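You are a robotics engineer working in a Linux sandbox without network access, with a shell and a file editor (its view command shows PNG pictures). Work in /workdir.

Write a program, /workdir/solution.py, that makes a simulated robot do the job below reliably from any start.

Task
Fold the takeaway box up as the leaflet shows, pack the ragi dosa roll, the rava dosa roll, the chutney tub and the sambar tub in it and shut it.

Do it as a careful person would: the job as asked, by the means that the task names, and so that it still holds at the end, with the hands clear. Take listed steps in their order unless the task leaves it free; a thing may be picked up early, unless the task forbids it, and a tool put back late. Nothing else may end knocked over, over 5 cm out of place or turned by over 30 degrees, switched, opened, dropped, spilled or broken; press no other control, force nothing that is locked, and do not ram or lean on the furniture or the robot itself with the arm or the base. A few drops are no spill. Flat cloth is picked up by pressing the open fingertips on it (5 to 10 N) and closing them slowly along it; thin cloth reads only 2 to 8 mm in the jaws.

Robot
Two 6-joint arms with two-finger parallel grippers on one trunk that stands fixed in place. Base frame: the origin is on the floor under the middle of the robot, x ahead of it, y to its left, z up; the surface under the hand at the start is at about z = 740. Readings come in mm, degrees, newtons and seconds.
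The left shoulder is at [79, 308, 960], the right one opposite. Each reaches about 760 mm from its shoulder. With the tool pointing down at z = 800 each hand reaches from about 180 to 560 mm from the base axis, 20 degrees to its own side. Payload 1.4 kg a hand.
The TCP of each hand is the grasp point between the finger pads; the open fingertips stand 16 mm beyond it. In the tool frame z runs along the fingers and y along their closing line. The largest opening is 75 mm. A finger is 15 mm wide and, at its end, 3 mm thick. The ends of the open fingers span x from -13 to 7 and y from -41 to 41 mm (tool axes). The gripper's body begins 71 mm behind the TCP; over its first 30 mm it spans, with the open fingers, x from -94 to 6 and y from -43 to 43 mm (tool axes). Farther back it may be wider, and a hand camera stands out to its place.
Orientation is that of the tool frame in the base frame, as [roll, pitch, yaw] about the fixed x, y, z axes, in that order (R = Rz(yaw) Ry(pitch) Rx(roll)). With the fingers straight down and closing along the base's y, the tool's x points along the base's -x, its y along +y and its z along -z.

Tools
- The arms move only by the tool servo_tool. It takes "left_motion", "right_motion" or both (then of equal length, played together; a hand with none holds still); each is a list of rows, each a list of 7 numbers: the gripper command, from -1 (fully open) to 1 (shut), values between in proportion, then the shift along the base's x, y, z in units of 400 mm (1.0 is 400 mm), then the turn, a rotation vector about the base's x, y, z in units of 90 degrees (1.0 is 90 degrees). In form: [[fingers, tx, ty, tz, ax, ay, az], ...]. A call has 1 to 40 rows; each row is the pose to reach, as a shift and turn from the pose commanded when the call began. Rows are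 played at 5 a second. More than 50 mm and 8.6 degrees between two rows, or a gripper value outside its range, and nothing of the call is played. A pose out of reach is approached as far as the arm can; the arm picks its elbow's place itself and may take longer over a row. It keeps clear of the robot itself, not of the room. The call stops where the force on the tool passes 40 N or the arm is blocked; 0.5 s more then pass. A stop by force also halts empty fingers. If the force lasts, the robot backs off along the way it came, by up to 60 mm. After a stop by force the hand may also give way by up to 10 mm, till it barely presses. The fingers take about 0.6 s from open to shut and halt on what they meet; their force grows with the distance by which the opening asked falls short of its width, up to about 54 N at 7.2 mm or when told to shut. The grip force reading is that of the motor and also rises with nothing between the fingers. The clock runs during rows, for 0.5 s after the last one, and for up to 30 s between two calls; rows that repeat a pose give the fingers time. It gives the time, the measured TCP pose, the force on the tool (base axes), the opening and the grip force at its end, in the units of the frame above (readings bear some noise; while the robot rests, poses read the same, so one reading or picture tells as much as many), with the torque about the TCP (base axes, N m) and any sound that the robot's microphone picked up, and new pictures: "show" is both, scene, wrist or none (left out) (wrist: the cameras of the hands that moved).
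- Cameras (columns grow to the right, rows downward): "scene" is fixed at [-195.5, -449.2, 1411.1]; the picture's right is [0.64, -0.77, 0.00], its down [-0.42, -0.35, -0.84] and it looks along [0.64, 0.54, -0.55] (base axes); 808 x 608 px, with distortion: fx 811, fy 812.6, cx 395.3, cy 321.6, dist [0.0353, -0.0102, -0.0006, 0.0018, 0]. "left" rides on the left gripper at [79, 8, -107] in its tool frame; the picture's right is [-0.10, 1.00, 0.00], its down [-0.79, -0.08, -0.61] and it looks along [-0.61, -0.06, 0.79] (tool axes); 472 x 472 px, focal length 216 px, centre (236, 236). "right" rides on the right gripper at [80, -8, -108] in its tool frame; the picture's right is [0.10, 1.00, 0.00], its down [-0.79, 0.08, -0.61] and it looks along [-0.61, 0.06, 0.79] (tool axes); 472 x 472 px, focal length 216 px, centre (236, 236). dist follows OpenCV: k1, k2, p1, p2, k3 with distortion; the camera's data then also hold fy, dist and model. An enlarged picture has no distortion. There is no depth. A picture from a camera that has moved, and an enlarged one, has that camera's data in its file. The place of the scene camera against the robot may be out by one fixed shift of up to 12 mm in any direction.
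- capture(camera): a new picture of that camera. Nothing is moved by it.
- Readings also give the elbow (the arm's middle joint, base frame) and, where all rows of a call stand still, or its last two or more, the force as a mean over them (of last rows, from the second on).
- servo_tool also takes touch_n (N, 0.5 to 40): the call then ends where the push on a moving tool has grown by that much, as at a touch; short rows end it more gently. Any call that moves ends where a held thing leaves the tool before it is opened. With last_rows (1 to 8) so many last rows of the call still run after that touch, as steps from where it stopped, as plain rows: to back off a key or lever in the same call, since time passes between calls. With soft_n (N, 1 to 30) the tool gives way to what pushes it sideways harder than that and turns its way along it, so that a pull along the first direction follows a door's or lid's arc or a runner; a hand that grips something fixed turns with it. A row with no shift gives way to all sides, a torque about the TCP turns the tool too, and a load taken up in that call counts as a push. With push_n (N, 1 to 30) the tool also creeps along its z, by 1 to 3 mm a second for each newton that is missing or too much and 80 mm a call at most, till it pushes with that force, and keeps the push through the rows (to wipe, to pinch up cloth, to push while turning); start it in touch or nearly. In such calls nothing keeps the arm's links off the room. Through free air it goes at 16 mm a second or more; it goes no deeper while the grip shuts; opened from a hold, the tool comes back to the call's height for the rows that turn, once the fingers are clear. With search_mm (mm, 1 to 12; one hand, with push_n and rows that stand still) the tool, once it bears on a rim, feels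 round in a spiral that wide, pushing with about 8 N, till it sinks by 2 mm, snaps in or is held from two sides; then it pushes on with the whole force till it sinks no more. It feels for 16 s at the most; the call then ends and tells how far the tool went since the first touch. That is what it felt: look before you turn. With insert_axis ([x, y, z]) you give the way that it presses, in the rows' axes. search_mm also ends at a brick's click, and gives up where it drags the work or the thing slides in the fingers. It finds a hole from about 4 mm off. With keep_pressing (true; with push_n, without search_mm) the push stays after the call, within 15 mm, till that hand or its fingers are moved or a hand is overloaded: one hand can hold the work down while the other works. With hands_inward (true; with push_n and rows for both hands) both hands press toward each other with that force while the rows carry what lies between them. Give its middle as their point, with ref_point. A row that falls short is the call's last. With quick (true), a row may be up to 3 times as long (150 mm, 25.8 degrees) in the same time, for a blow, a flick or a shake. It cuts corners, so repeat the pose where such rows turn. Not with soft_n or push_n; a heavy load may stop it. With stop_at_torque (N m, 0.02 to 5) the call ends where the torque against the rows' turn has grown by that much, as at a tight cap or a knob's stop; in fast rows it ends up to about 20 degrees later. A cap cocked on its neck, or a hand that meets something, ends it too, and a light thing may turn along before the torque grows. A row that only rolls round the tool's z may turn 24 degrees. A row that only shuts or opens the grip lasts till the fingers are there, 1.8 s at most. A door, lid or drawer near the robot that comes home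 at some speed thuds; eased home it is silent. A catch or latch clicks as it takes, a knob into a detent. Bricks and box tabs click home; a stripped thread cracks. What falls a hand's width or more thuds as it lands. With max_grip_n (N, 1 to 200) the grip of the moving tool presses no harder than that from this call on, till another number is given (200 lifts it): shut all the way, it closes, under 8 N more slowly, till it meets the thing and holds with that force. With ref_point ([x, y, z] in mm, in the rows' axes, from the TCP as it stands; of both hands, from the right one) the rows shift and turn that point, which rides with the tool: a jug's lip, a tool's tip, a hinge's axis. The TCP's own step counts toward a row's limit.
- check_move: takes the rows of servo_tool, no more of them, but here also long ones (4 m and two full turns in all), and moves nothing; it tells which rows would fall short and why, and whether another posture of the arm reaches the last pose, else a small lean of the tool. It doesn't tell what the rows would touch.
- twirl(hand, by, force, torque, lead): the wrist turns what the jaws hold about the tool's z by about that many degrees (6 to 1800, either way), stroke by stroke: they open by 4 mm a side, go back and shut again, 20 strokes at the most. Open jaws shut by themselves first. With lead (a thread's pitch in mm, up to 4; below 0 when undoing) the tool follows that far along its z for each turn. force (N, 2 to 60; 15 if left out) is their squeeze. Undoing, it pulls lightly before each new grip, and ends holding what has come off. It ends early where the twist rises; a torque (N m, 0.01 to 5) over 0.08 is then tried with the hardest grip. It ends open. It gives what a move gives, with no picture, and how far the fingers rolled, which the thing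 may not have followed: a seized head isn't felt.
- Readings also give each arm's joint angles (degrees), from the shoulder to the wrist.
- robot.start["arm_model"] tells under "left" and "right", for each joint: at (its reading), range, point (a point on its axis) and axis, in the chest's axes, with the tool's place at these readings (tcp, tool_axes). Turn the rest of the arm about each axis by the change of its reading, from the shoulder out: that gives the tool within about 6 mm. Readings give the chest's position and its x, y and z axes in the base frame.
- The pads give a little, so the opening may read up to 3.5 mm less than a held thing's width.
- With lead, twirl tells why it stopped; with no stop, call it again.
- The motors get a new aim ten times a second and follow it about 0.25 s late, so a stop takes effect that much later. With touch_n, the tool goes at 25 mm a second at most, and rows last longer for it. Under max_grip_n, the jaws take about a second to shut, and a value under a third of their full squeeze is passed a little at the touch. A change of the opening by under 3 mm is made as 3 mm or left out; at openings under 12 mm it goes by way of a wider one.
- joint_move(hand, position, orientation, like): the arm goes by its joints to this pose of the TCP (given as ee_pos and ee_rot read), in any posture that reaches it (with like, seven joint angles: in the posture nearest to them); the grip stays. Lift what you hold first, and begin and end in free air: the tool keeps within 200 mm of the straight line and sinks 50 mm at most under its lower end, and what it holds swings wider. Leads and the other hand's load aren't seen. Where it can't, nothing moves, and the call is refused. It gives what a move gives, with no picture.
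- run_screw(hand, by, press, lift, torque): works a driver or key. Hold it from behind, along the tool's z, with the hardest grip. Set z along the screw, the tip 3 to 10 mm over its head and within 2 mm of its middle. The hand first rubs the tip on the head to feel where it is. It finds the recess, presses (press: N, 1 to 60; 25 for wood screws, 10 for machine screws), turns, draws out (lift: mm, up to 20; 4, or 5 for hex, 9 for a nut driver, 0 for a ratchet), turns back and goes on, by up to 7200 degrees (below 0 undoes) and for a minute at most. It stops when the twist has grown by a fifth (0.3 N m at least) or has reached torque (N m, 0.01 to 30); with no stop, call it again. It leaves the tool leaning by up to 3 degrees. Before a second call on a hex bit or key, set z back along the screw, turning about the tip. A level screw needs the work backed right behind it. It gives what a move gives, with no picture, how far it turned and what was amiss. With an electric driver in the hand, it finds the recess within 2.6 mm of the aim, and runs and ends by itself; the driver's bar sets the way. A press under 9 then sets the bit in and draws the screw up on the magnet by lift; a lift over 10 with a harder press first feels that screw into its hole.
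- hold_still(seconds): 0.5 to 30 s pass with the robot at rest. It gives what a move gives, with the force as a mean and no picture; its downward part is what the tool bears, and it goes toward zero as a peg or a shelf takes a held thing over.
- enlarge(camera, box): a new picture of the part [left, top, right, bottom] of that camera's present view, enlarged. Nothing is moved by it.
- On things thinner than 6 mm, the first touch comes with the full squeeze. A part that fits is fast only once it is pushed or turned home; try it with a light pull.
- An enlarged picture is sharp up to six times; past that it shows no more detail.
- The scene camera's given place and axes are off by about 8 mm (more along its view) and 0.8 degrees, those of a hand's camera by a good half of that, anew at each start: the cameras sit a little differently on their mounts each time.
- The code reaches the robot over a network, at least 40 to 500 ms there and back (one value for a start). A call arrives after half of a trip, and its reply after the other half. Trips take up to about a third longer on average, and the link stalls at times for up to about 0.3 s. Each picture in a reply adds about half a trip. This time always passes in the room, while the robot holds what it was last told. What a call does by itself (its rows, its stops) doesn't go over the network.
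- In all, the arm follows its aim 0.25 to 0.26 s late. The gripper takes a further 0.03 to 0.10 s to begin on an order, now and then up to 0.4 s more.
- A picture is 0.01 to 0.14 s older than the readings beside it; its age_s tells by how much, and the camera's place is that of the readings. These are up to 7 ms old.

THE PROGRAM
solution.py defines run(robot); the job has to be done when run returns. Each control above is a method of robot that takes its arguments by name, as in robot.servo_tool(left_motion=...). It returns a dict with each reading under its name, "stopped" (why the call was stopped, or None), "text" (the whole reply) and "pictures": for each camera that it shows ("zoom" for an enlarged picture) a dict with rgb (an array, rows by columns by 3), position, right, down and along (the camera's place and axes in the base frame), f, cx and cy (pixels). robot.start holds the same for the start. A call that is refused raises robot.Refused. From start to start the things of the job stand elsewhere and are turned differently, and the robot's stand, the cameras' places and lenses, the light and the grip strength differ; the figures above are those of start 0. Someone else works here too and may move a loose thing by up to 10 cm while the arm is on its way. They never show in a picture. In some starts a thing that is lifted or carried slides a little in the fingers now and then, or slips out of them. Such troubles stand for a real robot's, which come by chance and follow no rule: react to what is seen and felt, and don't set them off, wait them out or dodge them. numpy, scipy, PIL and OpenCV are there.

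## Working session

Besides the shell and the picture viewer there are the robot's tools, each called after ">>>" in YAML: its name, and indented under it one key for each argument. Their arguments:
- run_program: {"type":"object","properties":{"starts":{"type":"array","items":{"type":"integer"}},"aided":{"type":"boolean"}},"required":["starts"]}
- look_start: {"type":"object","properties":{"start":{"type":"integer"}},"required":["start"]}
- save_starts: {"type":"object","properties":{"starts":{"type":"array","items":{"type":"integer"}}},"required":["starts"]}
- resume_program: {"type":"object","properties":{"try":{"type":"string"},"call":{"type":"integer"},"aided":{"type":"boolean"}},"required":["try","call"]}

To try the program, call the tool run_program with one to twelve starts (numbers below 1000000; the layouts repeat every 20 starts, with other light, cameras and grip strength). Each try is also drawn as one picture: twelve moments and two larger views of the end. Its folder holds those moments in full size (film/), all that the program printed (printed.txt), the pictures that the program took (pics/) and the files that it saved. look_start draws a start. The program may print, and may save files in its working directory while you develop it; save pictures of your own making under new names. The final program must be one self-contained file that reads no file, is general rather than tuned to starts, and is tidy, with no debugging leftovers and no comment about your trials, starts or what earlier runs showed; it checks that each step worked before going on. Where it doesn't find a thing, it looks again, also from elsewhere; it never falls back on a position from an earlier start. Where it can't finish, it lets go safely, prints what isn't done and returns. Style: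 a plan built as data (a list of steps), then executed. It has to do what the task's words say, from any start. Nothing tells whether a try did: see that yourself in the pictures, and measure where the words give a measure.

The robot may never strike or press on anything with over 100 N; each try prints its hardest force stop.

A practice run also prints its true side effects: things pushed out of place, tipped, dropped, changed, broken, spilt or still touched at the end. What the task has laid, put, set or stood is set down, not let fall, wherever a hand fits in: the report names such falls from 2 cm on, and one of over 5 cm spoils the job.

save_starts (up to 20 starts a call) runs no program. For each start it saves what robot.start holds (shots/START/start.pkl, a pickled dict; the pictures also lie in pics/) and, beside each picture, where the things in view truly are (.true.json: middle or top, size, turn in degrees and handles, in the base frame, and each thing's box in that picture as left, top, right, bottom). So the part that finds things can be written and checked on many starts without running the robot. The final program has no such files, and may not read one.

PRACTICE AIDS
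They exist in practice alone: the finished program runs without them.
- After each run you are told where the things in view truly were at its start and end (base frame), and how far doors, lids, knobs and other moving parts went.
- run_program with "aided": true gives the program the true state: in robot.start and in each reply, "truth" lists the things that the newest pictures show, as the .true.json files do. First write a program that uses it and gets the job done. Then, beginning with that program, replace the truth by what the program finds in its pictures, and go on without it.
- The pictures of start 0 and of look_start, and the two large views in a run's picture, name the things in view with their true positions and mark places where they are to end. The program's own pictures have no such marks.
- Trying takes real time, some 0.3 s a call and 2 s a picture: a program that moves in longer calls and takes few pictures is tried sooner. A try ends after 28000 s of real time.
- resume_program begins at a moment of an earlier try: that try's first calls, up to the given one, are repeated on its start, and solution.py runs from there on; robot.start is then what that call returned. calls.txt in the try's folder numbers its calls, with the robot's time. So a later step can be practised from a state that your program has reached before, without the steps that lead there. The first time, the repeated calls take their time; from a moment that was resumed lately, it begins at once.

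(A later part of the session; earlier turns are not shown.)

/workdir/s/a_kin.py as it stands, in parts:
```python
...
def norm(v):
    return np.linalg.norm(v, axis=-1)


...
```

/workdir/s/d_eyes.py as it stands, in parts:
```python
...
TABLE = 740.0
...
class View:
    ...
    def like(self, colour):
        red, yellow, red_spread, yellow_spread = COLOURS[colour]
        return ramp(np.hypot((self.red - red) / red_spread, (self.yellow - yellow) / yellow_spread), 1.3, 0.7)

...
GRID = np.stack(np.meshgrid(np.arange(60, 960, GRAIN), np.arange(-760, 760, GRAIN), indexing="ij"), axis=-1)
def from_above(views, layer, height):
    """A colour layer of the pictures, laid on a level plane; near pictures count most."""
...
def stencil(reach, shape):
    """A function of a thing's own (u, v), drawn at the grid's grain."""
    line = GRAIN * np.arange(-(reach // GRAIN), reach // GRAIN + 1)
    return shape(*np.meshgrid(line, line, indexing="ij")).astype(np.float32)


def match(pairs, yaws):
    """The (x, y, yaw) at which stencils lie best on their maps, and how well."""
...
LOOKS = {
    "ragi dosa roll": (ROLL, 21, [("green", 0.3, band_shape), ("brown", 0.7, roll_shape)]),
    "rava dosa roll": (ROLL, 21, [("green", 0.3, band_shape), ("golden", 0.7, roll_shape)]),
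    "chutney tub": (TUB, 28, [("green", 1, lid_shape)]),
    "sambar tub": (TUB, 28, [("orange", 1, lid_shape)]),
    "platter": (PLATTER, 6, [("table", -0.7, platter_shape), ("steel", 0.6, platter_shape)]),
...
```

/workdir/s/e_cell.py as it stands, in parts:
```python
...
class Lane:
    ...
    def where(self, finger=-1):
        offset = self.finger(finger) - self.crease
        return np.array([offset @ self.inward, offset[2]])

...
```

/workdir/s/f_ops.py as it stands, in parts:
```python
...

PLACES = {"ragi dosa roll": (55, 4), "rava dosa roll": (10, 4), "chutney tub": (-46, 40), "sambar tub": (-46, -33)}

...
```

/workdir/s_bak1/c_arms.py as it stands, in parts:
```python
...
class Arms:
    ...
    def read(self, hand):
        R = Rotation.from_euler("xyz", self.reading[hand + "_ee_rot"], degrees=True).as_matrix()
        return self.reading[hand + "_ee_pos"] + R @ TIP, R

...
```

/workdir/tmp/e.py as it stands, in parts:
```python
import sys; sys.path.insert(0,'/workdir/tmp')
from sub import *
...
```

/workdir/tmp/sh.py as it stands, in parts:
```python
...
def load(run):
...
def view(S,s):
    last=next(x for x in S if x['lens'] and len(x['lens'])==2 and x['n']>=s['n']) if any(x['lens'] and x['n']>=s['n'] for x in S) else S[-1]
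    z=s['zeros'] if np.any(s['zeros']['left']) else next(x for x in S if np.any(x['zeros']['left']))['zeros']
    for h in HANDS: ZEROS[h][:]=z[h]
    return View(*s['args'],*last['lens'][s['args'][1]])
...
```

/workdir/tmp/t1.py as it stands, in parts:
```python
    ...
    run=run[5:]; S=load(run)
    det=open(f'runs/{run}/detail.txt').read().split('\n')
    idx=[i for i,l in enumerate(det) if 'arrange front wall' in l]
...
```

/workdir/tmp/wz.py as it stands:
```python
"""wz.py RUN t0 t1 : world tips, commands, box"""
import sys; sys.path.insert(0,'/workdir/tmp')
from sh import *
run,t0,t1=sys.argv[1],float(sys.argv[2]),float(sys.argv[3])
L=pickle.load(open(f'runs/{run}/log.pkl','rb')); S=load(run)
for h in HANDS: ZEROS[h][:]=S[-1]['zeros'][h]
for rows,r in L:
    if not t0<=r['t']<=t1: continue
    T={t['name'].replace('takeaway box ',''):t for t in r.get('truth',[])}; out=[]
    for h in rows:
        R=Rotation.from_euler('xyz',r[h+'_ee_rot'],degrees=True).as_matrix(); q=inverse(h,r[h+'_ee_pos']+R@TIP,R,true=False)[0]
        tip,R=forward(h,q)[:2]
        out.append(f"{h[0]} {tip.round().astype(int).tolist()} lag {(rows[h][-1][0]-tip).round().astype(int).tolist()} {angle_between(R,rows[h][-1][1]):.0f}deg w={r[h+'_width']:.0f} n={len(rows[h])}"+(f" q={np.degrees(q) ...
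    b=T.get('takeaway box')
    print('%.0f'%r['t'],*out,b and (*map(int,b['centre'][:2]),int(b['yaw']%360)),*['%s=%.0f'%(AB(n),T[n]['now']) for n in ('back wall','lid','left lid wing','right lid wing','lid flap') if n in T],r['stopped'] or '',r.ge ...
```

```bash
cd /workdir && cat > tmp/rolls.py <<'E'
import sys; sys.path.insert(0,'/workdir/tmp')
from sh import *
import re
np.set_printoptions(precision=2,suppress=True,linewidth=200)
def maps(name,vs):
    size,height,marks=LOOKS[name]
    layers=[(from_above(vs,lambda v:v.like(c),TABLE+height),stencil(size[1]*0.6+25,sh)) for c,w,sh in marks]
    band=cv2.filter2D(layers[0][0],-1,layers[0][1],borderType=cv2.BORDER_CONSTANT)
    bodyy=np.max([cv2.filter2D(layers[1][0],-1,cv2.warpAffine(layers[1][1],cv2.getRotationMatrix2D((len(layers[1][1])//2,)*2,float(y),1),layers[1][1].shape),borderType=cv2.BORDER_CONSTANT) for y in range(0,180,8)],axis=0)
    return band,bodyy
out=[]
for run in sys.argv[1:]:
    S=load(run); lines=open(f'runs/{run}/detail.txt').read().split('\n')
    seen=set()
    for l in lines:
        m=re.match(r'\[(\d+) t=\d+\] spot (ragi|rava)',l)
        if not m or (m[1],m[2]) in seen: continue
        seen.add((m[1],m[2])); n=int(m[1]); name=m[2]+' dosa roll'
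        if n<60: sel=[s for s in S if s['n']<=n]
        elif any(x.startswith(f'[{n} ') and '] survey' in x for x in lines): sel=[s for s in S if s['n']<=n][-2:]
        else: sel=[s for s in S if s['n']<=n][-1:]
        if n>60 and not any('arrange ragi' in x for x in lines[:lines.index(l)]) and len(seen)>6: continue
        if name not in sel[-1]['known']: continue
        vs=[view(S,s) for s in sel]
        band,bd=maps(name,vs); c=np.array(sel[-1]['known'][name]['centre'][:2]); near=norm(GRID-c)<22
        tot=0.3*band+0.7*bd
        i=np.argmax(np.where(near,tot,-9)); j=np.argmax(np.where(norm(GRID-c)>50,tot,-9))
        geo=np.sqrt(band.clip(0)*bd.clip(0)); k=np.argmax(np.where(norm(GRID-c)>50,geo,-9))
        out.append((run[-2:],n,m[2],len(sel),name in sel[-1]['fresh'],band.flat[i],bd.flat[i],band.flat[j],bd.flat[j],band.flat[k],bd.flat[k],GRID.reshape(-1,2)[k]))
pickle.dump(out,open('tmp/rolls_%s.pkl'%sys.argv[1],'wb'))
E
(timeout 500 python3 tmp/rolls.py 074_start29 074_start22 074_start23 074_start24 074_start27 & timeout 500 python3 tmp/rolls.py 074_start31 074_start33 074_start34 074_start36 074_start38 074_start39; wait); python3 - <<'E'
import pickle,numpy as np
np.set_printoptions(precision=2,suppress=True,linewidth=200)
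O=pickle.load(open('tmp/rolls_074_start29.pkl','rb'))+pickle.load(open('tmp/rolls_074_start31.pkl','rb'))
for nm in ('ragi','rava'):
  for k,sel in (('single',lambda o:o[3]==1),('pair',lambda o:o[3]==2),('sweep',lambda o:o[3]>2)):
    A=np.array([o[5:11] for o in O if o[2]==nm and sel(o) and o[4]])
    if not len(A): continue
    P=lambda x:np.percentile(x,[0,5,25,50,95,100])
    print(nm,k,len(A),'band',P(A[:,0]),'body',P(A[:,1]))
    print('     false sum',P(0.3*A[:,2]+0.7*A[:,3]),'false geo',P(np.sqrt(A[:,4].clip(0)*A[:,5].clip(0))),'true geo',P(np.sqrt(A[:,0].clip(0)*A[:,1].clip(0))))
E
```

```text
ragi single 22 band [0.83 0.85 0.93 0.94 0.99 0.99] body [0.47 0.49 0.67 0.77 0.83 0.83]
     false sum [0.24 0.26 0.31 0.33 0.36 0.36] false geo [0.18 0.19 0.26 0.3  0.34 0.35] true geo [0.65 0.65 0.79 0.85 0.89 0.9 ]
ragi pair 68 band [0.44 0.72 0.78 0.84 0.98 0.98] body [0.16 0.31 0.38 0.42 0.54 0.63]
     false sum [0.21 0.24 0.26 0.31 0.41 0.42] false geo [0.   0.04 0.19 0.28 0.42 0.45] true geo [0.33 0.47 0.55 0.6  0.69 0.75]
ragi sweep 22 band [0.63 0.74 0.84 0.88 0.97 1.  ] body [0.5  0.52 0.57 0.67 0.79 0.82]
     false sum [0.26 0.26 0.27 0.29 0.33 0.36] false geo [0.19 0.21 0.24 0.26 0.31 0.36] true geo [0.64 0.64 0.69 0.77 0.87 0.9 ]
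rava single 30 band [-0.    0.    0.88  0.92  0.99  1.  ] body [0.   0.   0.65 0.74 0.82 0.84]
     false sum [0.28 0.29 0.3  0.31 0.51 0.57] false geo [0.   0.   0.   0.   0.28 0.32] true geo [0.   0.   0.77 0.83 0.89 0.9 ]
rava pair 68 band [-0.    0.    0.69  0.8   0.94  0.98] body [0.   0.   0.53 0.64 0.73 0.83]
     false sum [0.25 0.28 0.37 0.44 0.51 0.52] false geo [0.13 0.15 0.22 0.27 0.42 0.44] true geo [0.   0.   0.6  0.73 0.82 0.86]
rava sweep 22 band [0.76 0.76 0.82 0.88 0.95 0.95] body [0.61 0.62 0.66 0.69 0.77 0.81]
     false sum [0.25 0.26 0.29 0.3  0.33 0.33] false geo [0.19 0.2  0.24 0.27 0.3  0.31] true geo [0.69 0.7  0.74 0.78 0.86 0.88]
```

```bash
cd /workdir && grep -v "spot\|lane" runs/074_start38/detail.txt | awk '/arrange lid \[/{f=1} f' | cut -c1-230 | head -40; python3 tmp/wz.py 074_start38 1626 1660 | cut -c1-200
```

```text
[693 t=1626] arrange lid [340.4  20.2 257.2] 26 None
[693 t=1626] lower 22 ('right', 52, 0, [[-0.18, 0.91, 0.36], [-0.73, 0.13, -0.67], [-0.66, -0.38, 0.64]]) ('left', 52, 0.35, [[0.49, 0.66, 0.57], [-0.76, -0.0, 0.65], [0.43, -0.75, 0.5]])
[695 t=1632] confirm [344.  27. 257.] [-2.2 11.3  1. ] [0.87] [ 0.3 -0.2  0.2 -0.3 -0.6 -4.2] fw=88 wt=89 iw=90 bw=44 l=32 lf=69 rs=93 rlw=74 rfe=93 rbe=88 ls=90 llw=69 lfe=92 lbe=94
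[698 t=1638] confirm [337.  20. 257.] [-8.9  4.1  1.1] [0.79] [ 0.2  0.1 -0.   0.6  0.6  0.7] fw=88 wt=89 iw=90 bw=67 l=41 lf=69 rs=93 rlw=74 rfe=93 rbe=88 ls=90 llw=69 lfe=92 lbe=94
[701 t=1644] down bw=73 lbe=92 llw=68 ls=89 l=47 lf=67 rbe=90 rlw=74 rs=90 wt=90 [346.0, 13.0, 741.0] [337.1  20.1 257.1] [-9.1  0.3] [-16.    2.2]
[702 t=1646] down bw=77 lbe=92 llw=68 ls=89 l=50 lf=67 rbe=90 rlw=74 rs=90 wt=90 [333.0, 16.0, 741.0] [337.1  20.1 257.1] [-10.9   0.3] [-17.4   3.2]
[703 t=1648] down bw=78 lbe=92 llw=68 ls=89 l=50 lf=67 rbe=90 rlw=71 rs=90 wt=90 [300.0, 24.0, 741.0] [333.7  20.9 257.1] [-11.7   0.8] [-18.5   3.8]
[704 t=1649] down bw=79 lbe=92 llw=67 ls=89 l=50 lf=67 rbe=89 rlw=68 rs=89 wt=90 [274.0, 32.0, 741.0] [330.3  21.7 257.1] [-13.9   2.8] [-19.7   5.4]
[705 t=1651] down bw=80 lbe=92 lfe=90 llw=65 ls=89 l=50 lf=67 rbe=89 rlw=66 rs=89 wt=90 [258.0, 37.0, 741.0] [326.9  22.5 257.1] [-18.5   6.5] [-21.2   6.2]
[714 t=1674] survey [238.  37. 253.] [-8.6  1.4  1.4] [0.79, 0.75] fw=91 wt=89 iw=89 bw=42 l=33 lf=68 rs=91 rlw=65 rfe=93 rbe=89 ls=91 llw=64 lfe=92 lbe=93
[714 t=1674] 1674s l 50 (32)
[714 t=1674] arrange lid [238.4  37.4 253.4] 2 [345. -80. 258.]
[716 t=1708] confirm [239.  41. 254.] [ -9.  -23.4 -12.5] [0.12] [-0.  -0.   0.  -0.1 -0.3  0. ] fw=91 wt=89 iw=89 bw=42(38) l=33(29) lf=68 rs=91 rlw=65 rfe=93 rbe=89 ls=91 llw=64 lfe=92 lbe=93
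[725 t=1733] survey [244.  65. 268.] [-3.9  0.9  2. ] [0.79, 0.8] fw=95 wt=90 iw=91 bw=38 l=29 lf=72(67) rs=92 rlw=66 rfe=93 rbe=88 ls=91 llw=64 lfe=91 lbe=92
[725 t=1733] 1733s l 46 (29)
[725 t=1733] arrange lid [244.1  64.9 268. ] 12 [345.   0. 258.]
[728 t=1770] confirm [244.  66. 269.] [-4.3  1.9  2.6] [0.61] [ 0.  -0.6 -0.   0.  -0.1 -2.9] fw=95(90) wt=90 iw=91 bw=38 l=29 lf=72 rs=92 rlw=66 rfe=93 rbe=87 ls=91 llw=64 lfe=91 lbe=92
[735 t=1787] lower 14 ('right', 52, 0, [[-0.46, 0.83, 0.31], [-0.7, -0.12, -0.7], [-0.54, -0.54, 0.64]]) ('left', 52, 0.35, [[0.49, 0.66, 0.57], [-0.76, -0.0, 0.65], [0.43, -0.75, 0.5]])
[737 t=1790] confirm [345.   3. 258.] [-1.7  9.4  2.3] [0.84] [ 0.4 -0.3  0.  -0.  -0.3 -2.4] fw=95 wt=90 iw=91 bw=39 l=27 lf=72(67) rs=92 rlw=66 rfe=93 rbe=87 ls=91 llw=64 lfe=91 lbe=92
[740 t=1798] confirm [341.  -4. 257.] [-5.9  2.   1.2] [0.89] [ 0.2  0.  -0.   0.4  0.7  1.2] fw=95 wt=90 iw=91 bw=68(65) l=40 lf=72(67) rs=92 rlw=66 rfe=93 rbe=87 ls=91 llw=64 lfe=91 lbe=92
[743 t=1803] down bw=74 lbe=92 llw=67 ls=91 l=47 lf=67 rbe=89 rlw=68 rs=89 wt=90 [348.0, 3.0, 741.0] [341.1  -4.  257.2] [-10.5   1.9] [-16.1   1.6]
[744 t=1805] down bw=79 lbe=92 llw=66 ls=91 l=50 lf=67 rbe=89 rlw=68 rs=89 wt=90 [343.0, 5.0, 741.0] [341.1  -4.  257.2] [-13.3   2.6] [-16.5   2. ]
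[745 t=1807] down bw=80 lbe=92 llw=65 ls=90 l=50 lf=67 rbe=89 rlw=66 rs=89 wt=90 [313.0, 13.0, 741.0] [337.7  -3.2 257.2] [-15.2   4.1] [-18.8   4.2]
[746 t=1808] down bw=80 lbe=92 llw=63 ls=90 l=50 lf=67 rbe=89 rlw=64 rs=89 wt=90 [286.0, 20.0, 741.0] [334.3  -2.4 257.2] [-16.4   4.4] [-20.7   5.7]
[747 t=1810] down bw=81 lbe=92 llw=61 ls=90 l=50 lf=67 rbe=89 rlw=61 rs=89 wt=90 [274.0, 24.0, 741.0] [330.9  -1.6 257.2] [-20.7   7.8] [-22.6   7.7]
[756 t=1834] survey [256.  39. 262.] [-8.4  1.7  1.5] [0.83, 0.83] fw=93(90) wt=89 iw=90 bw=42 l=32 lf=68 rs=91 rlw=59 rfe=93 rbe=87 ls=90 llw=59 lfe=91 lbe=91
[756 t=1834] 1834s l 50 (32)
[756 t=1834] arrange lid [255.6  38.7 261.5] 11 [365.   0. 258.]
[759 t=1872] confirm [256.  39. 262.] [-8.2  2.2  2.1] [0.63] [ 0.  -0.5 -0.  -0.  -0.1 -2.9] fw=93(90) wt=89 iw=90 bw=42 l=32 lf=68 rs=91 rlw=59 rfe=93 rbe=86 ls=90 llw=59 lfe=91 lbe=91
[766 t=1889] lower 14 ('right', 52, 0, [[-0.46, 0.83, 0.31], [-0.7, -0.12, -0.7], [-0.54, -0.54, 0.64]]) ('left', 63, 0.35, [[0.49, 0.66, 0.57], [-0.76, -0.0, 0.65], [0.43, -0.75, 0.5]])
[768 t=1892] confirm [370.   4. 258.] [-3.1 11.4  1.8] [0.8] [ 0.6 -0.2  0.1 -0.4 -0.4 -2.7] fw=93 wt=89 iw=90 bw=43 l=30 lf=68 rs=91 rlw=59 rfe=93 rbe=86 ls=90 llw=59 lfe=91 lbe=91
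[771 t=1899] confirm [373.  -5. 257.] [0.3 1.9 0.9] [0.87] [ 0.3  0.  -0.1 -0.3  0.9  0.2] fw=93 wt=89 iw=90 bw=68(65) l=40 lf=68 rs=91 rlw=59 rfe=93 rbe=87 ls=90 llw=59 lfe=91 lbe=91
[774 t=1905] down bw=73 lbe=91 llw=68 ls=91 l=46 lf=67 rbe=89 rlw=64 rs=89 wt=90 [365.0, -24.0, 741.0] [373.3  -5.1 256.9] [-12.    2.4] [-14.3   1.6]
[775 t=1906] down bw=79 lbe=91 llw=68 ls=91 l=49 lf=67 rbe=89 rlw=64 rs=89 wt=90 [361.0, -27.0, 741.0] [373.3  -5.1 256.9] [-13.    2.4] [-14.9  -0.3]
[776 t=1908] down bw=79 lbe=91 llw=63 ls=89 l=50 lf=67 rbe=89 rlw=64 rs=89 wt=90 [336.0, -23.0, 741.0] [369.9  -4.4 256.9] [-15.8   4.6] [-13.6   0.6]
[777 t=1910] down bw=80 lbe=91 lfe=90 llw=62 ls=89 l=50 lf=67 rbe=89 rlw=63 rs=89 [308.0, -17.0, 741.0] [366.5  -3.6 256.9] [-18.7   6.3] [-13.4   0.7]
[778 t=1912] down bw=80 lbe=91 lfe=90 llw=62 ls=89 l=50 lf=67 rbe=89 rlw=62 rs=89 [286.0, -13.0, 741.0] [363.1  -2.8 256.9] [-19.6   7.5] [-13.4   2. ]
[779 t=1913] down bw=80 lbe=91 lfe=90 llw=62 ls=89 l=50 lf=67 rbe=89 rlw=62 rs=89 [275.0, -11.0, 741.0] [359.7  -2.  256.9] [-22.5   9.3] [-12.3   2.9]
[788 t=1936] survey [266. -20. 249.] [-6.9  2.3  1.3] [0.71, 0.8] fw=93 wt=88 iw=89 bw=40(46) l=38(32) lf=66 rs=93(89) rlw=47(62) rfe=93 rbe=87 ls=91 llw=65(62) lfe=91 lbe=90
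[794 t=1953] survey [266. -19. 249.] [-7.2  2.9  1.3] [0.71, 0.8, 0.76, 0.83] fw=93 wt=88 iw=89 bw=39(46) l=39(32) lf=66 rs=92(89) rlw=67(62) rfe=94 rbe=87 ls=92(89) llw=66(62) lfe=91 lbe=90
1626 r [289, -400, 900] lag [1, 0, 0] 1deg w=75 n=15 (346, 16, 256) llw=68 rlw=74  
1632 r [505, -124, 906] lag [1, 1, 0] 1deg w=52 n=10 (346, 16, 256) bw=45 l=32 llw=68 rlw=74 lf=68  
1635 r [390, -79, 915] lag [0, 0, -4] 0deg w=52 n=11 (346, 16, 256) bw=65 l=43 llw=68 rlw=74 lf=68  
1638 l [457, 110, 915] lag [0, -2, -1] 1deg w=52 n=10 (346, 16, 256) bw=65 l=43 llw=68 rlw=74 lf=68  
1640 l [431, 97, 909] lag [1, -1, -1] 0deg w=52 n=2 (346, 16, 256) bw=65 l=43 llw=68 rlw=74 lf=68  
1642 r [394, -46, 924] lag [0, 0, -4] 1deg w=52 n=9 l [414, 51, 916] lag [0, -1, 0] 1deg w=52 n=9 (346, 13, 256) bw=73 l=47 llw=68 rlw=74 lf=67  
1644 r [394, -46, 924] lag [0, 0, -4] 1deg w=52 n=2 l [414, 51, 916] lag [0, -1, 0] 1deg w=52 n=2 (346, 13, 256) bw=73 l=47 llw=68 rlw=74 lf=67  
1646 r [368, -39, 912] lag [-2, -1, -4] 0deg w=52 n=5 l [387, 55, 906] lag [-1, 2, -2] 1deg w=52 n=5 (333, 16, 255) bw=77 l=50 llw=68 rlw=74 lf=67  
1648 r [342, -32, 896] lag [-2, -2, -6] 0deg w=52 n=5 l [363, 60, 893] lag [-1, 3, -3] 1deg w=52 n=5 (300, 24, 254) bw=78 l=50 llw=68 rlw=71 lf=67  
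1649 r [325, -26, 880] lag [-4, -3, -9] 1deg w=52 n=4 l [345, 63, 878] lag [-4, 5, -6] 2deg w=52 n=4 (274, 32, 253) bw=79 l=50 llw=67 rlw=68 lf=67  
1651 r [316, -20, 868] lag [-7, -7, -16] 3deg w=52 n=4 l [336, 64, 863] lag [-8, 8, -8] 3deg w=52 n=4 (258, 37, 254) bw=80 l=50 llw=65 rlw=66 lf=67  
1653 r [309, -74, 873] lag [1, -1, -4] 0deg w=52 n=8 l [355, 118, 872] lag [2, 1, -1] 0deg w=52 n=8 (247, 36, 252) bw=63 l=41 llw=63 rlw=65 lf=67  
1656 l [290, 401, 899] lag [0, -1, 1] 0deg w=52 n=8 (247, 36, 252) bw=62 l=41 llw=63 rlw=65 lf=67  
1659 r [291, -399, 899] lag [-1, -1, 1] 1deg w=52 n=10 (247, 36, 252) llw=63 rlw=65  
```

```bash
cd /workdir; wc -l s/*.py; cat mk.sh; cat s/a_kin.py
```

```text
   184 s/a_kin.py
   103 s/b_box.py
   136 s/c_arms.py
   409 s/d_eyes.py
   380 s/e_cell.py
   744 s/f_ops.py
    93 s/g_plan.py
    82 s/z_dev.py
  2131 total
#!/bin/sh
# mk.sh: development build; mk.sh final: the program without its development aids
cd /workdir
if [ "$1" = final ]; then
  cat s/a_kin.py s/b_box.py s/c_arms.py s/d_eyes.py s/e_cell.py s/f_ops.py s/g_plan.py | grep -vE '^\s*(note|note_box|note_state|trace)\(' > solution.py
else
  cat s/a_kin.py s/b_box.py s/c_arms.py s/d_eyes.py s/e_cell.py s/f_ops.py s/g_plan.py exp.py s/z_dev.py > solution.py
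fi
python3 -m py_compile solution.py
"""Fold a takeaway box, pack two dosa rolls and two tubs in it, and shut it.

Lengths are in mm, angles in degrees (joint angles in radians), forces in N.
A hand's pose is the point between its fingertips and the tool's axes.
"""
import collections
import contextlib
import itertools
import re

import cv2
import numpy as np
from scipy.spatial import cKDTree
from scipy.spatial.transform import Rotation

# ---------------------------------------------------------------- geometry

UP = np.array([0.0, 0.0, 1.0])


def cos(degrees):
    return np.cos(np.radians(degrees))


def sin(degrees):
    return np.sin(np.radians(degrees))


def wrap(degrees):
    return (degrees + 180) % 360 - 180


def dot(a, b):
    return np.sum(a * b, axis=-1)


def norm(v):
    return np.linalg.norm(v, axis=-1)


def unit(v):
    return np.asarray(v, float) / norm(v)[..., None]


def times(k, v):
    return np.asarray(k)[..., None] * v


def mix(a, b, degrees):
    """The direction that lies so many degrees from a toward b."""
    return times(cos(degrees), a) + times(sin(degrees), b)


def heading(degrees):
    return mix(np.array([1.0, 0, 0]), np.array([0, 1.0, 0]), degrees)


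def turn(axis, degrees):
    return Rotation.from_rotvec(times(np.radians(degrees), unit(axis))).as_matrix()


def aim(z, x):
    """Tool axes with the fingers along z and the camera toward x."""
    z, x = np.broadcast_arrays(unit(z), x)
    x = unit(x - times(dot(x, z), z))
    return np.stack([x, np.cross(z, x), z], axis=-1)


# -------------------------------------------------------------------- arms

HANDS = ("left", "right")
OTHER = {"left": "right", "right": "left"}
SHOULDER = {"left": np.array([60.0, 300, 960]), "right": np.array([60.0, -300, 960])}
OFFSET, UPPER_ARM, FOREARM, WRIST, CRANK = 20.0, 264.0, 252.2, 73.9, np.radians(13.8)
HAND = np.array([44.0, 0, 182.4])
TIP = np.array([0, 0, 16.0])
OPEN = 75.0
LIMITS = np.radians([[-110, 110], [-88, 118], [-90, 170], [-88, 88], [-88, 88], [-118, 118]])
STIFFNESS = np.array([280.0, 300, 280, 17, 15, 10])
FLEX = np.array([0.25, 0.25, 0.25, 0.1, 0.1, 0.1])  # share of a joint's lag by which its link bends unseen
ZEROS = {hand: np.zeros(6) for hand in HANDS}  # how far each joint stands beyond its reading, as the cameras tell
CHEST = np.array([30.0, 0, 864]), np.array([140.0, 420, 28])

# Balls that cover a hand: x, y, distance behind the tips, radius, and the
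# radius that the robot's own collision check keeps free.
FINGER_BALLS = np.array([(0, 2, 6, 6, 8), (-3, 3, 18, 9, 10), (-9, 3, 33, 12, 15), (-22, 6, 60, 17, 24),
                         (3, 2, 36, 9, 9), (6, 3, 56, 12, 12), (-8, 8, 72, 15, 15), (-55, 12, 80, 19, 20)], float)
BODY_BALLS = np.array([(-20, 20, 104, 25, 28), (-20, -20, 104, 25, 28), (-68, 20, 104, 26, 28),
                       (-68, -20, 104, 26, 28), (-44, 0, 145, 34, 34), (-44, 0, 185, 40, 42),
                       (80, 0, 123, 25, 26), (45, 0, 143, 12, 12), (15, 0, 160, 12, 12)], float)
JAW_SIDE = np.r_[np.tile([1, -1], len(FINGER_BALLS)), np.zeros(len(BODY_BALLS))]
HAND_BALLS = np.vstack([ball * [1, side, 1, 1, 1] for ball in FINGER_BALLS for side in (1, -1)] + [BODY_BALLS])
ARM_RADII = [40, 54, 40, 40, 40, 50]
BEHIND = np.r_[HAND_BALLS[:, 2], [200] * len(ARM_RADII)]
RADII, GUARD_RADII = np.r_[HAND_BALLS[:, 3], ARM_RADII], np.r_[HAND_BALLS[:, 4], ARM_RADII]


def inverse(hand, tip, R, true=True):
    """Joint readings for these poses (true ones, or as the robot reckons them), and how much reach is left."""
    d = tip - R @ HAND - SHOULDER[hand]
    azimuth = np.arctan2(d[..., 1], d[..., 0])
    out = heading(np.degrees(azimuth))
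    side = np.cross(UP, out)
    z, x = R[..., 2], R[..., 0]
    link = unit(z - times(dot(z, side), side))
    d = d - WRIST * link - OFFSET * out
    span = norm(d)
    rise = np.arctan2(d[..., 2], dot(d, out)) + np.arccos(
        np.clip((UPPER_ARM ** 2 + span ** 2 - FOREARM ** 2) / (2 * UPPER_ARM * span), -1, 1))
    fore = np.arctan2(d[..., 2] - UPPER_ARM * np.sin(rise), dot(d, out) - UPPER_ARM * np.cos(rise))
    pitch = (fore - np.arctan2(link[..., 2], dot(link, out)) - CRANK + np.pi) % (2 * np.pi) - np.pi
    x0 = np.cross(side, link)
    q = [azimuth, np.pi / 2 - rise, rise - fore + CRANK, pitch, np.arcsin(np.clip(dot(z, side), -1, 1)),
         np.arctan2(dot(np.cross(x0, x), z), dot(x0, x))]
    return np.stack(q, axis=-1) - true * ZEROS[hand], UPPER_ARM + FOREARM - span


def forward(hand, q, true=True):
    """Tip, tool axes, and a point on each joint's axis with that axis."""
    q = np.moveaxis(np.degrees(q + true * ZEROS[hand]), -1, 0)
    out = heading(q[0])
    side = np.cross(UP, out)
    fore = 90 - q[1] - q[2] + np.degrees(CRANK)
    link = mix(out, UP, 90 - q[1] - q[2] - q[3])
    shoulder = SHOULDER[hand] + OFFSET * out
    elbow = shoulder + UPPER_ARM * mix(out, UP, 90 - q[1])
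    pitch = elbow + FOREARM * mix(out, UP, fore)
    wrist = pitch + WRIST * link
    z, x0 = mix(link, side, q[4]), np.cross(side, link)
    R = aim(z, mix(x0, np.cross(z, x0), q[5]))
    points = np.stack(np.broadcast_arrays(SHOULDER[hand], shoulder, elbow, pitch, wrist, wrist), axis=-2)
    axes = np.stack(np.broadcast_arrays(UP, side, side, side, -x0, z), axis=-2)
    return wrist + R @ HAND, R, points, axes


def levers(hand, q, at):
    """Joint torques (N m) for each newton along x, y and z at a point."""
    _, _, points, axes = forward(hand, q)
    return np.cross(axes, np.asarray(at)[..., None, :] - points) / 1000


def pushing(hand, tip, R, force, at=None):
    """The pose to command so that the soft arm, held at this pose, pushes with this force."""
    q, _ = inverse(hand, tip, R)
    torque = dot(levers(hand, q, tip if at is None else at), np.asarray(force, float)[..., None, :])
    return forward(hand, q + torque / STIFFNESS * (1 + FLEX))[:2]


def overhang(R, way=-UP):
    """How far the foremost corner of the shut fingers lies beyond their tip, downward or in some other direction."""
    x, y = R[..., 0] @ way, R[..., 1] @ way
    return np.maximum(7 * x, -13 * x) + 3 * np.abs(y)


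def body(hand, tip, R, width):
    """Centres of the balls that cover the arm, and its margin to joint ends, reach and chest."""
    q, reach = inverse(hand, tip, R)
    _, _, points, axes = forward(hand, q)
    local = HAND_BALLS[:, :3] * [1, 1, -1] + times(times(np.asarray(width) / 2, JAW_SIDE), np.array([0, 1, 0]))
    on_hand = np.asarray(tip)[..., None, :] + local @ np.swapaxes(R, -1, -2)
    elbow, pitch = points[..., 2, :], points[..., 3, :]
    on_arm = [points[..., 4, :] + 66 * axes[..., 4, :]] + [pitch + (elbow - pitch) * k / 4 for k in range(5)]
    balls = np.concatenate([on_hand, np.stack(on_arm, axis=-2)], axis=-2)
    joints = 2 * np.degrees(np.minimum(q - LIMITS[:, 0], LIMITS[:, 1] - q)).min(axis=-1)
    chest = (norm(np.maximum(np.abs(balls - CHEST[0]) - CHEST[1], 0)) - GUARD_RADII).min(axis=-1) - 15
    return balls, np.minimum(np.minimum(joints, reach), chest)


def arm_gap(balls, others):
    """Room between one arm in each of its poses and the other in the worst of its poses."""
    flat, gaps = balls.reshape(-1, 3), np.inf
    for other in others.reshape(-1, len(RADII), 3):
        squares = dot(flat, flat) + dot(other, other)[:, None] - 2 * other @ flat.T
        gaps = np.minimum(gaps, (np.sqrt(np.abs(squares)) - GUARD_RADII[:, None]).min(axis=0))
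    return (gaps.reshape(balls.shape[:-1]) - GUARD_RADII).min(axis=-1) - 12


def clearance(balls, tree, skip_fingertips=False):
    """Room between an arm and a cloud of points."""
    room = np.full(balls.shape[:-2], 45.0)
    for part in (RADII < 20) & (BEHIND > 25 * skip_fingertips), (RADII >= 20) & (RADII < 30), RADII >= 30:
        distances = tree.query(balls[..., part, :], distance_upper_bound=RADII[part].max() + 45)[0]
        room = np.minimum(room, (distances - RADII[part]).min(axis=-1))
    return room
```

```bash
cd /workdir; cat s/b_box.py s/c_arms.py
```

```text
# ----------------------------------------------------------------- the box

# In the box's frame u runs across and v toward the lid, from the middle of the base.
CARD = 3.0
SIDE_U, END_V, EAR_V, WALL = 91.6, 96.5, 93.2, 53.1
LID_V, FLAP_V, WING_U = 149.6, 332.8, 87.0


def panel_table():
    """name: (parent, point on the crease, direction away from the crease, outline), all as it lies flat."""
    def strip(u0, v0, u1, v1):
        return [(-u0, v0), (u0, v0), (u1, v1), (-u1, v1)]

    table = {
        "base": (None, (0, 0), (0, 1), strip(SIDE_U, -END_V, SIDE_U, END_V)),
        "front wall": ("base", (0, -END_V), (0, -1), strip(93.5, -END_V, 93.5, -149.7)),
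        "wall top": ("front wall", (0, -149.7), (0, -1), strip(89.5, -149.7, 89.5, -156.3)),
        "inner wall": ("wall top", (0, -156.3), (0, -1), strip(89.5, -156.3, 86.5, -207.5)),
        "back wall": ("base", (0, END_V), (0, 1), strip(92, END_V, 92, LID_V)),
        "lid": ("back wall", (0, LID_V), (0, 1), strip(WING_U, LID_V, WING_U, FLAP_V)),
        "lid flap": ("lid", (0, FLAP_V), (0, 1), strip(82, FLAP_V, 70, 377)),
    }
    for s, side in SIDES.items():
        table[f"{side} side"] = ("base", (s * SIDE_U, 0), (s, 0),
                                 [(s * SIDE_U, -94), (s * 144.8, -94), (s * 144.8, 94), (s * SIDE_U, 94)])
        wing = [(WING_U, 155), (110, 167), (125, 184), (133, 204), (133, 307), (WING_U, 325)]
        table[f"{side} lid wing"] = ("lid", (s * WING_U, 0), (s, 0), [(s * u, v) for u, v in wing])
        for t, end in ENDS.items():
            ear = [(95, EAR_V), (143, EAR_V), (143, 133), (133, 153), (95, 153)]
            table[f"{side} {end} ear"] = (f"{side} side", (0, t * EAR_V), (0, t), [(s * u, t * v) for u, v in ear])
    return table


SIDES, ENDS = {1: "right", -1: "left"}, {-1: "front", 1: "back"}
PANELS = panel_table()
NAMES = list(PANELS)
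PARENTS = [NAMES.index(parent or "base") for parent, _, _, _ in PANELS.values()]
CREASES = np.array([(*crease, 0.0) for _, crease, _, _ in PANELS.values()])
CREASE_LINES = np.array([(away[1], -away[0], 0.0) for _, _, away, _ in PANELS.values()])


def signs(name):
    """On which side of the base a panel hangs, along u and along v."""
    return np.sign(np.mean(PANELS[name][3], axis=0)).astype(int).tolist()


def spread(outline, step=10):
    """Points all over a convex outline."""
    outline = np.array(outline, np.float32)
    rim = [np.linspace(a, b, int(norm(b - a) / step) + 1, endpoint=False)
           for a, b in zip(outline, np.roll(outline, -1, axis=0))]
    grid = itertools.product(*(np.arange(lo + step, hi, step) for lo, hi in zip(outline.min(0), outline.max(0))))
    inside = [p for p in grid if cv2.pointPolygonTest(outline, (float(p[0]), float(p[1])), False) > 0]
    return np.vstack(rim + [np.reshape(inside, (-1, 2))])


PANEL_POINTS = {name: spread(panel[3]) for name, panel in PANELS.items()}


class Box:
    """Where the box stands and how far each panel is folded."""

    def __init__(self, x, y, yaw, level, angles=None):
        self.origin, self.yaw, self.place = np.array([x, y, level], float), yaw, np.array([x, y, yaw], float)
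        self.U, self.V = heading(yaw), heading(yaw + 90)
        self.angles, self.cache = {**dict.fromkeys(PANELS, 0.0), **(angles or {})}, None

    def moved(self, x, y, yaw):
        return Box(x, y, yaw, self.origin[2], self.angles)

    def folded(self, angles):
        return Box(*self.origin[:2], self.yaw, self.origin[2], {**self.angles, **angles})

    def at(self, u, v, z=0.0):
        return self.origin + times(u, self.U) + times(v, self.V) + times(z, UP)

    def frames(self):
        """For each panel, the shift and axes that take its flat (u, v, 0) into the room."""
        if self.cache is None:
            bends = turn(CREASE_LINES, [self.angles[name] for name in NAMES])
            shifts, axes = [self.origin + UP * CARD / 2], [np.column_stack([self.U, self.V, UP])]
            for parent, crease, bend in zip(PARENTS[1:], CREASES[1:], bends[1:]):
                axes.append(axes[parent] @ bend)
                shifts.append(shifts[parent] + (axes[parent] - axes[-1]) @ crease)
            self.cache = np.array(shifts), np.array(axes)
        return self.cache

    def frame(self, name):
        return [part[NAMES.index(name)] for part in self.frames()]

    def on(self, name, flat):
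        shift, axes = self.frame(name)
        return shift + np.asarray(flat, float) @ axes[:, :2].T

    def points(self, without=()):
        return np.vstack([self.on(name, PANEL_POINTS[name]) for name in PANELS if name not in without])

    def change_to(self, other):
        """Shift and turn that take points on this box to the same points on the other."""
        spin = turn(UP, other.yaw - self.yaw)
        return other.origin - spin @ self.origin, spin


# ------------------------------------------------------------------ motion

ROW_MM, ROW_DEGREES, ROWS_A_CALL = 44.0, 7.5, 22
PARKED = {hand: (np.array([290.0, 400 * s, 900]), aim(-UP, heading(180))) for hand, s in zip(HANDS, (1, -1))}


class Trouble(Exception):
    """A step did not go as planned."""


def angle_between(R0, R1):
    return np.degrees(np.arccos(np.clip((np.sum(R0 * R1, axis=(-1, -2)) - 1) / 2, -1, 1)))


class Arms:
    """Moves the hands and tells where they are and what they feel."""

    def __init__(self, robot):
        self.robot, self.reading = robot, robot.start
        self.command = {hand: self.joints(hand) for hand in HANDS}
        self.bias = {hand: np.zeros(3) for hand in HANDS}  # what a hand's camera last saw of its place's error
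        self.jaws = {hand: self.width(hand) for hand in HANDS}
        self.clicks = 0

    def joints(self, hand):
        R = Rotation.from_euler("xyz", self.reading[hand + "_ee_rot"], degrees=True).as_matrix()
        return inverse(hand, self.reading[hand + "_ee_pos"] + R @ TIP, R, true=False)[0]

    def sent(self, hand):
        tip, R = forward(hand, self.command[hand])[:2]
        return tip + self.bias[hand], R

    def width(self, hand):
        return float(np.clip(self.reading[hand + "_width"], 0, OPEN))

    def pose(self, hand):
        q = self.joints(hand)
        tip, R = forward(hand, q - FLEX * (self.command[hand] - q))[:2]
        return tip + self.bias[hand], R

    def force(self, hand, at):
        """The force with which a hand pushes at a point, from how far its joints lag."""
        q, weight = self.joints(hand), np.array([1, 1, 1, 5, 5, 5])
        torque = (self.command[hand] - q) * STIFFNESS
        return np.linalg.lstsq(levers(hand, q, at) * weight[:, None], torque * weight, rcond=None)[0]

    def balls(self, hand):
        return body(hand, *self.sent(hand), self.jaws[hand])[0]

    def move(self, paths, step=ROW_MM, rest=0, carrying=False, **options):
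        """Play each hand's list of (tip, axes, opening) together; what is left out stays as it is."""
        rows = {hand: [] for hand in paths}
        last = {hand: (*self.sent(hand), self.jaws[hand]) for hand in paths}
        for i in range(max(map(len, paths.values()))):
            goals = {hand: tuple(old if new is None else new for old, new in
                                 itertools.zip_longest(last[hand], path[min(i, len(path) - 1)]))
                     for hand, path in paths.items()}
            count = int(max(max(norm(goals[hand][0] - last[hand][0]) / step,
                                angle_between(goals[hand][1], last[hand][1]) / ROW_DEGREES) for hand in paths)) + 1
            for hand, (tip, R, width) in goals.items():
                tip0, R0, _ = last[hand]
                swing = Rotation.from_matrix(R @ R0.T).as_rotvec()
                rows[hand] += [(tip0 + (tip - tip0) * k, Rotation.from_rotvec(swing * k).as_matrix() @ R0, width)
                               for k in np.arange(1, count + 1) / count]
            last = goals
        rows = {hand: way + way[-1:] * rest for hand, way in rows.items()}
        for first in range(0, len(next(iter(rows.values()))), ROWS_A_CALL):
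            self.play({hand: way[first:first + ROWS_A_CALL] for hand, way in rows.items()}, step, carrying, options)

    def play(self, rows, step, carrying, options):
        motions, ends = {}, {}
        for hand, way in rows.items():
            tips, R, widths = map(np.array, zip(*way))
            q = np.vstack([self.command[hand], inverse(hand, tips - self.bias[hand], R)[0]])
            tips, R = forward(hand, q, true=False)[:2]
            shifts, turns = tips - tips[0] - (R - R[0]) @ TIP, Rotation.from_matrix(R @ R[0].T).as_rotvec()
            motions[hand + "_motion"] = np.c_[1 - 2 * widths / OPEN, shifts[1:] / 400, turns[1:] / (np.pi / 2)].tolist()
            ends[hand] = q[-1]
        try:
            self.reading = self.robot.servo_tool(**motions, **options)
        except self.robot.Refused as refusal:
            raise Trouble(f"a move was refused: {refusal}")
        self.clicks += str(self.reading.get("heard")).count("click")
        stopped = self.reading["stopped"]
        short = [hand for hand in rows if hand + " hand out of reach" in self.reading["text"]]
        for hand, way in rows.items():
            self.command[hand] = self.joints(hand) if stopped or hand in short else ends[hand]
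            self.jaws[hand] = way[-1][2]
        if stopped and "left the tool" in stopped and not carrying:
            row = int(re.search(r"row (\d+)", stopped).group(1))
            self.move({hand: way[min(row, len(way)) - 1:] for hand, way in rows.items()}, step, 0, carrying, **options)
        elif stopped or short:
            raise Trouble(stopped or f"the {short[0]} hand fell short")

    def go(self, hand, *path, **options):
        self.move({hand: path}, **options)

    def travel(self, hand, tip, R, width, tree, level, load=None):
        """Go through free air, round whatever is in the way; load: points on a held thing, in the tool's axes."""
        carrying = load is not None
        if not carrying:
            self.command[hand] = self.joints(hand)
        self.bias[hand] = np.zeros(3)
        wide = max(width, self.width(hand))
        other = self.balls(OTHER[hand])

        def room(q):
            tips, axes = forward(hand, q)[:2]
            balls, margin = body(hand, tips, axes, wide)
            free = np.minimum(clearance(balls, tree), (balls[..., 2] - RADII).min(axis=-1) - level)
            if carrying:
                held = tips[:, None] + load @ np.swapaxes(axes, 1, 2)
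                free = np.minimum(free, np.minimum(tree.query(held)[0] - 4, held[..., 2] - level).min(axis=-1))
            return np.stack([margin * 4, arm_gap(balls, other) * 2, free], axis=-1)

        def line(stops, count):
            return np.concatenate([np.linspace(a, b, count) for a, b in zip(stops, stops[1:])])

        start, goal = self.command[hand], inverse(hand, tip, R)[0]
        needed = np.minimum(room(np.array([start, goal])).min(axis=0) - 2, 15)
        random = np.random.default_rng(0)
        routes = [[start, goal]]
        for spread_ in (0.1, 0.2, 0.35, 0.6):
            for shares in [(0.5,), (0.25,), (0.75,), (0.2, 0.8)] * 15:
                detour = random.normal(0, spread_, 6) + spread_ * np.array([0, -0.7, -0.4, 0, 0, 0])
                routes.append([start, *(start + (goal - start) * k + detour for k in shares), goal])
        route = next((r for r in routes if (room(line(r, 25)) >= needed).all()), None)
        if route is None:
            raise Trouble(f"the {hand} hand has no free way")
        tips, axes = forward(hand, line(route, 150))[:2]
        rows = np.cumsum(np.maximum(norm(np.diff(tips, axis=0)) / ROW_MM,
                                    angle_between(axes[1:], axes[:-1]) / ROW_DEGREES)) * 1.15
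        picks = np.searchsorted(rows, np.arange(1, rows[-1]))
        self.go(hand, *((tips[i], axes[i], width) for i in picks), (tip, R, width), carrying=carrying)
```

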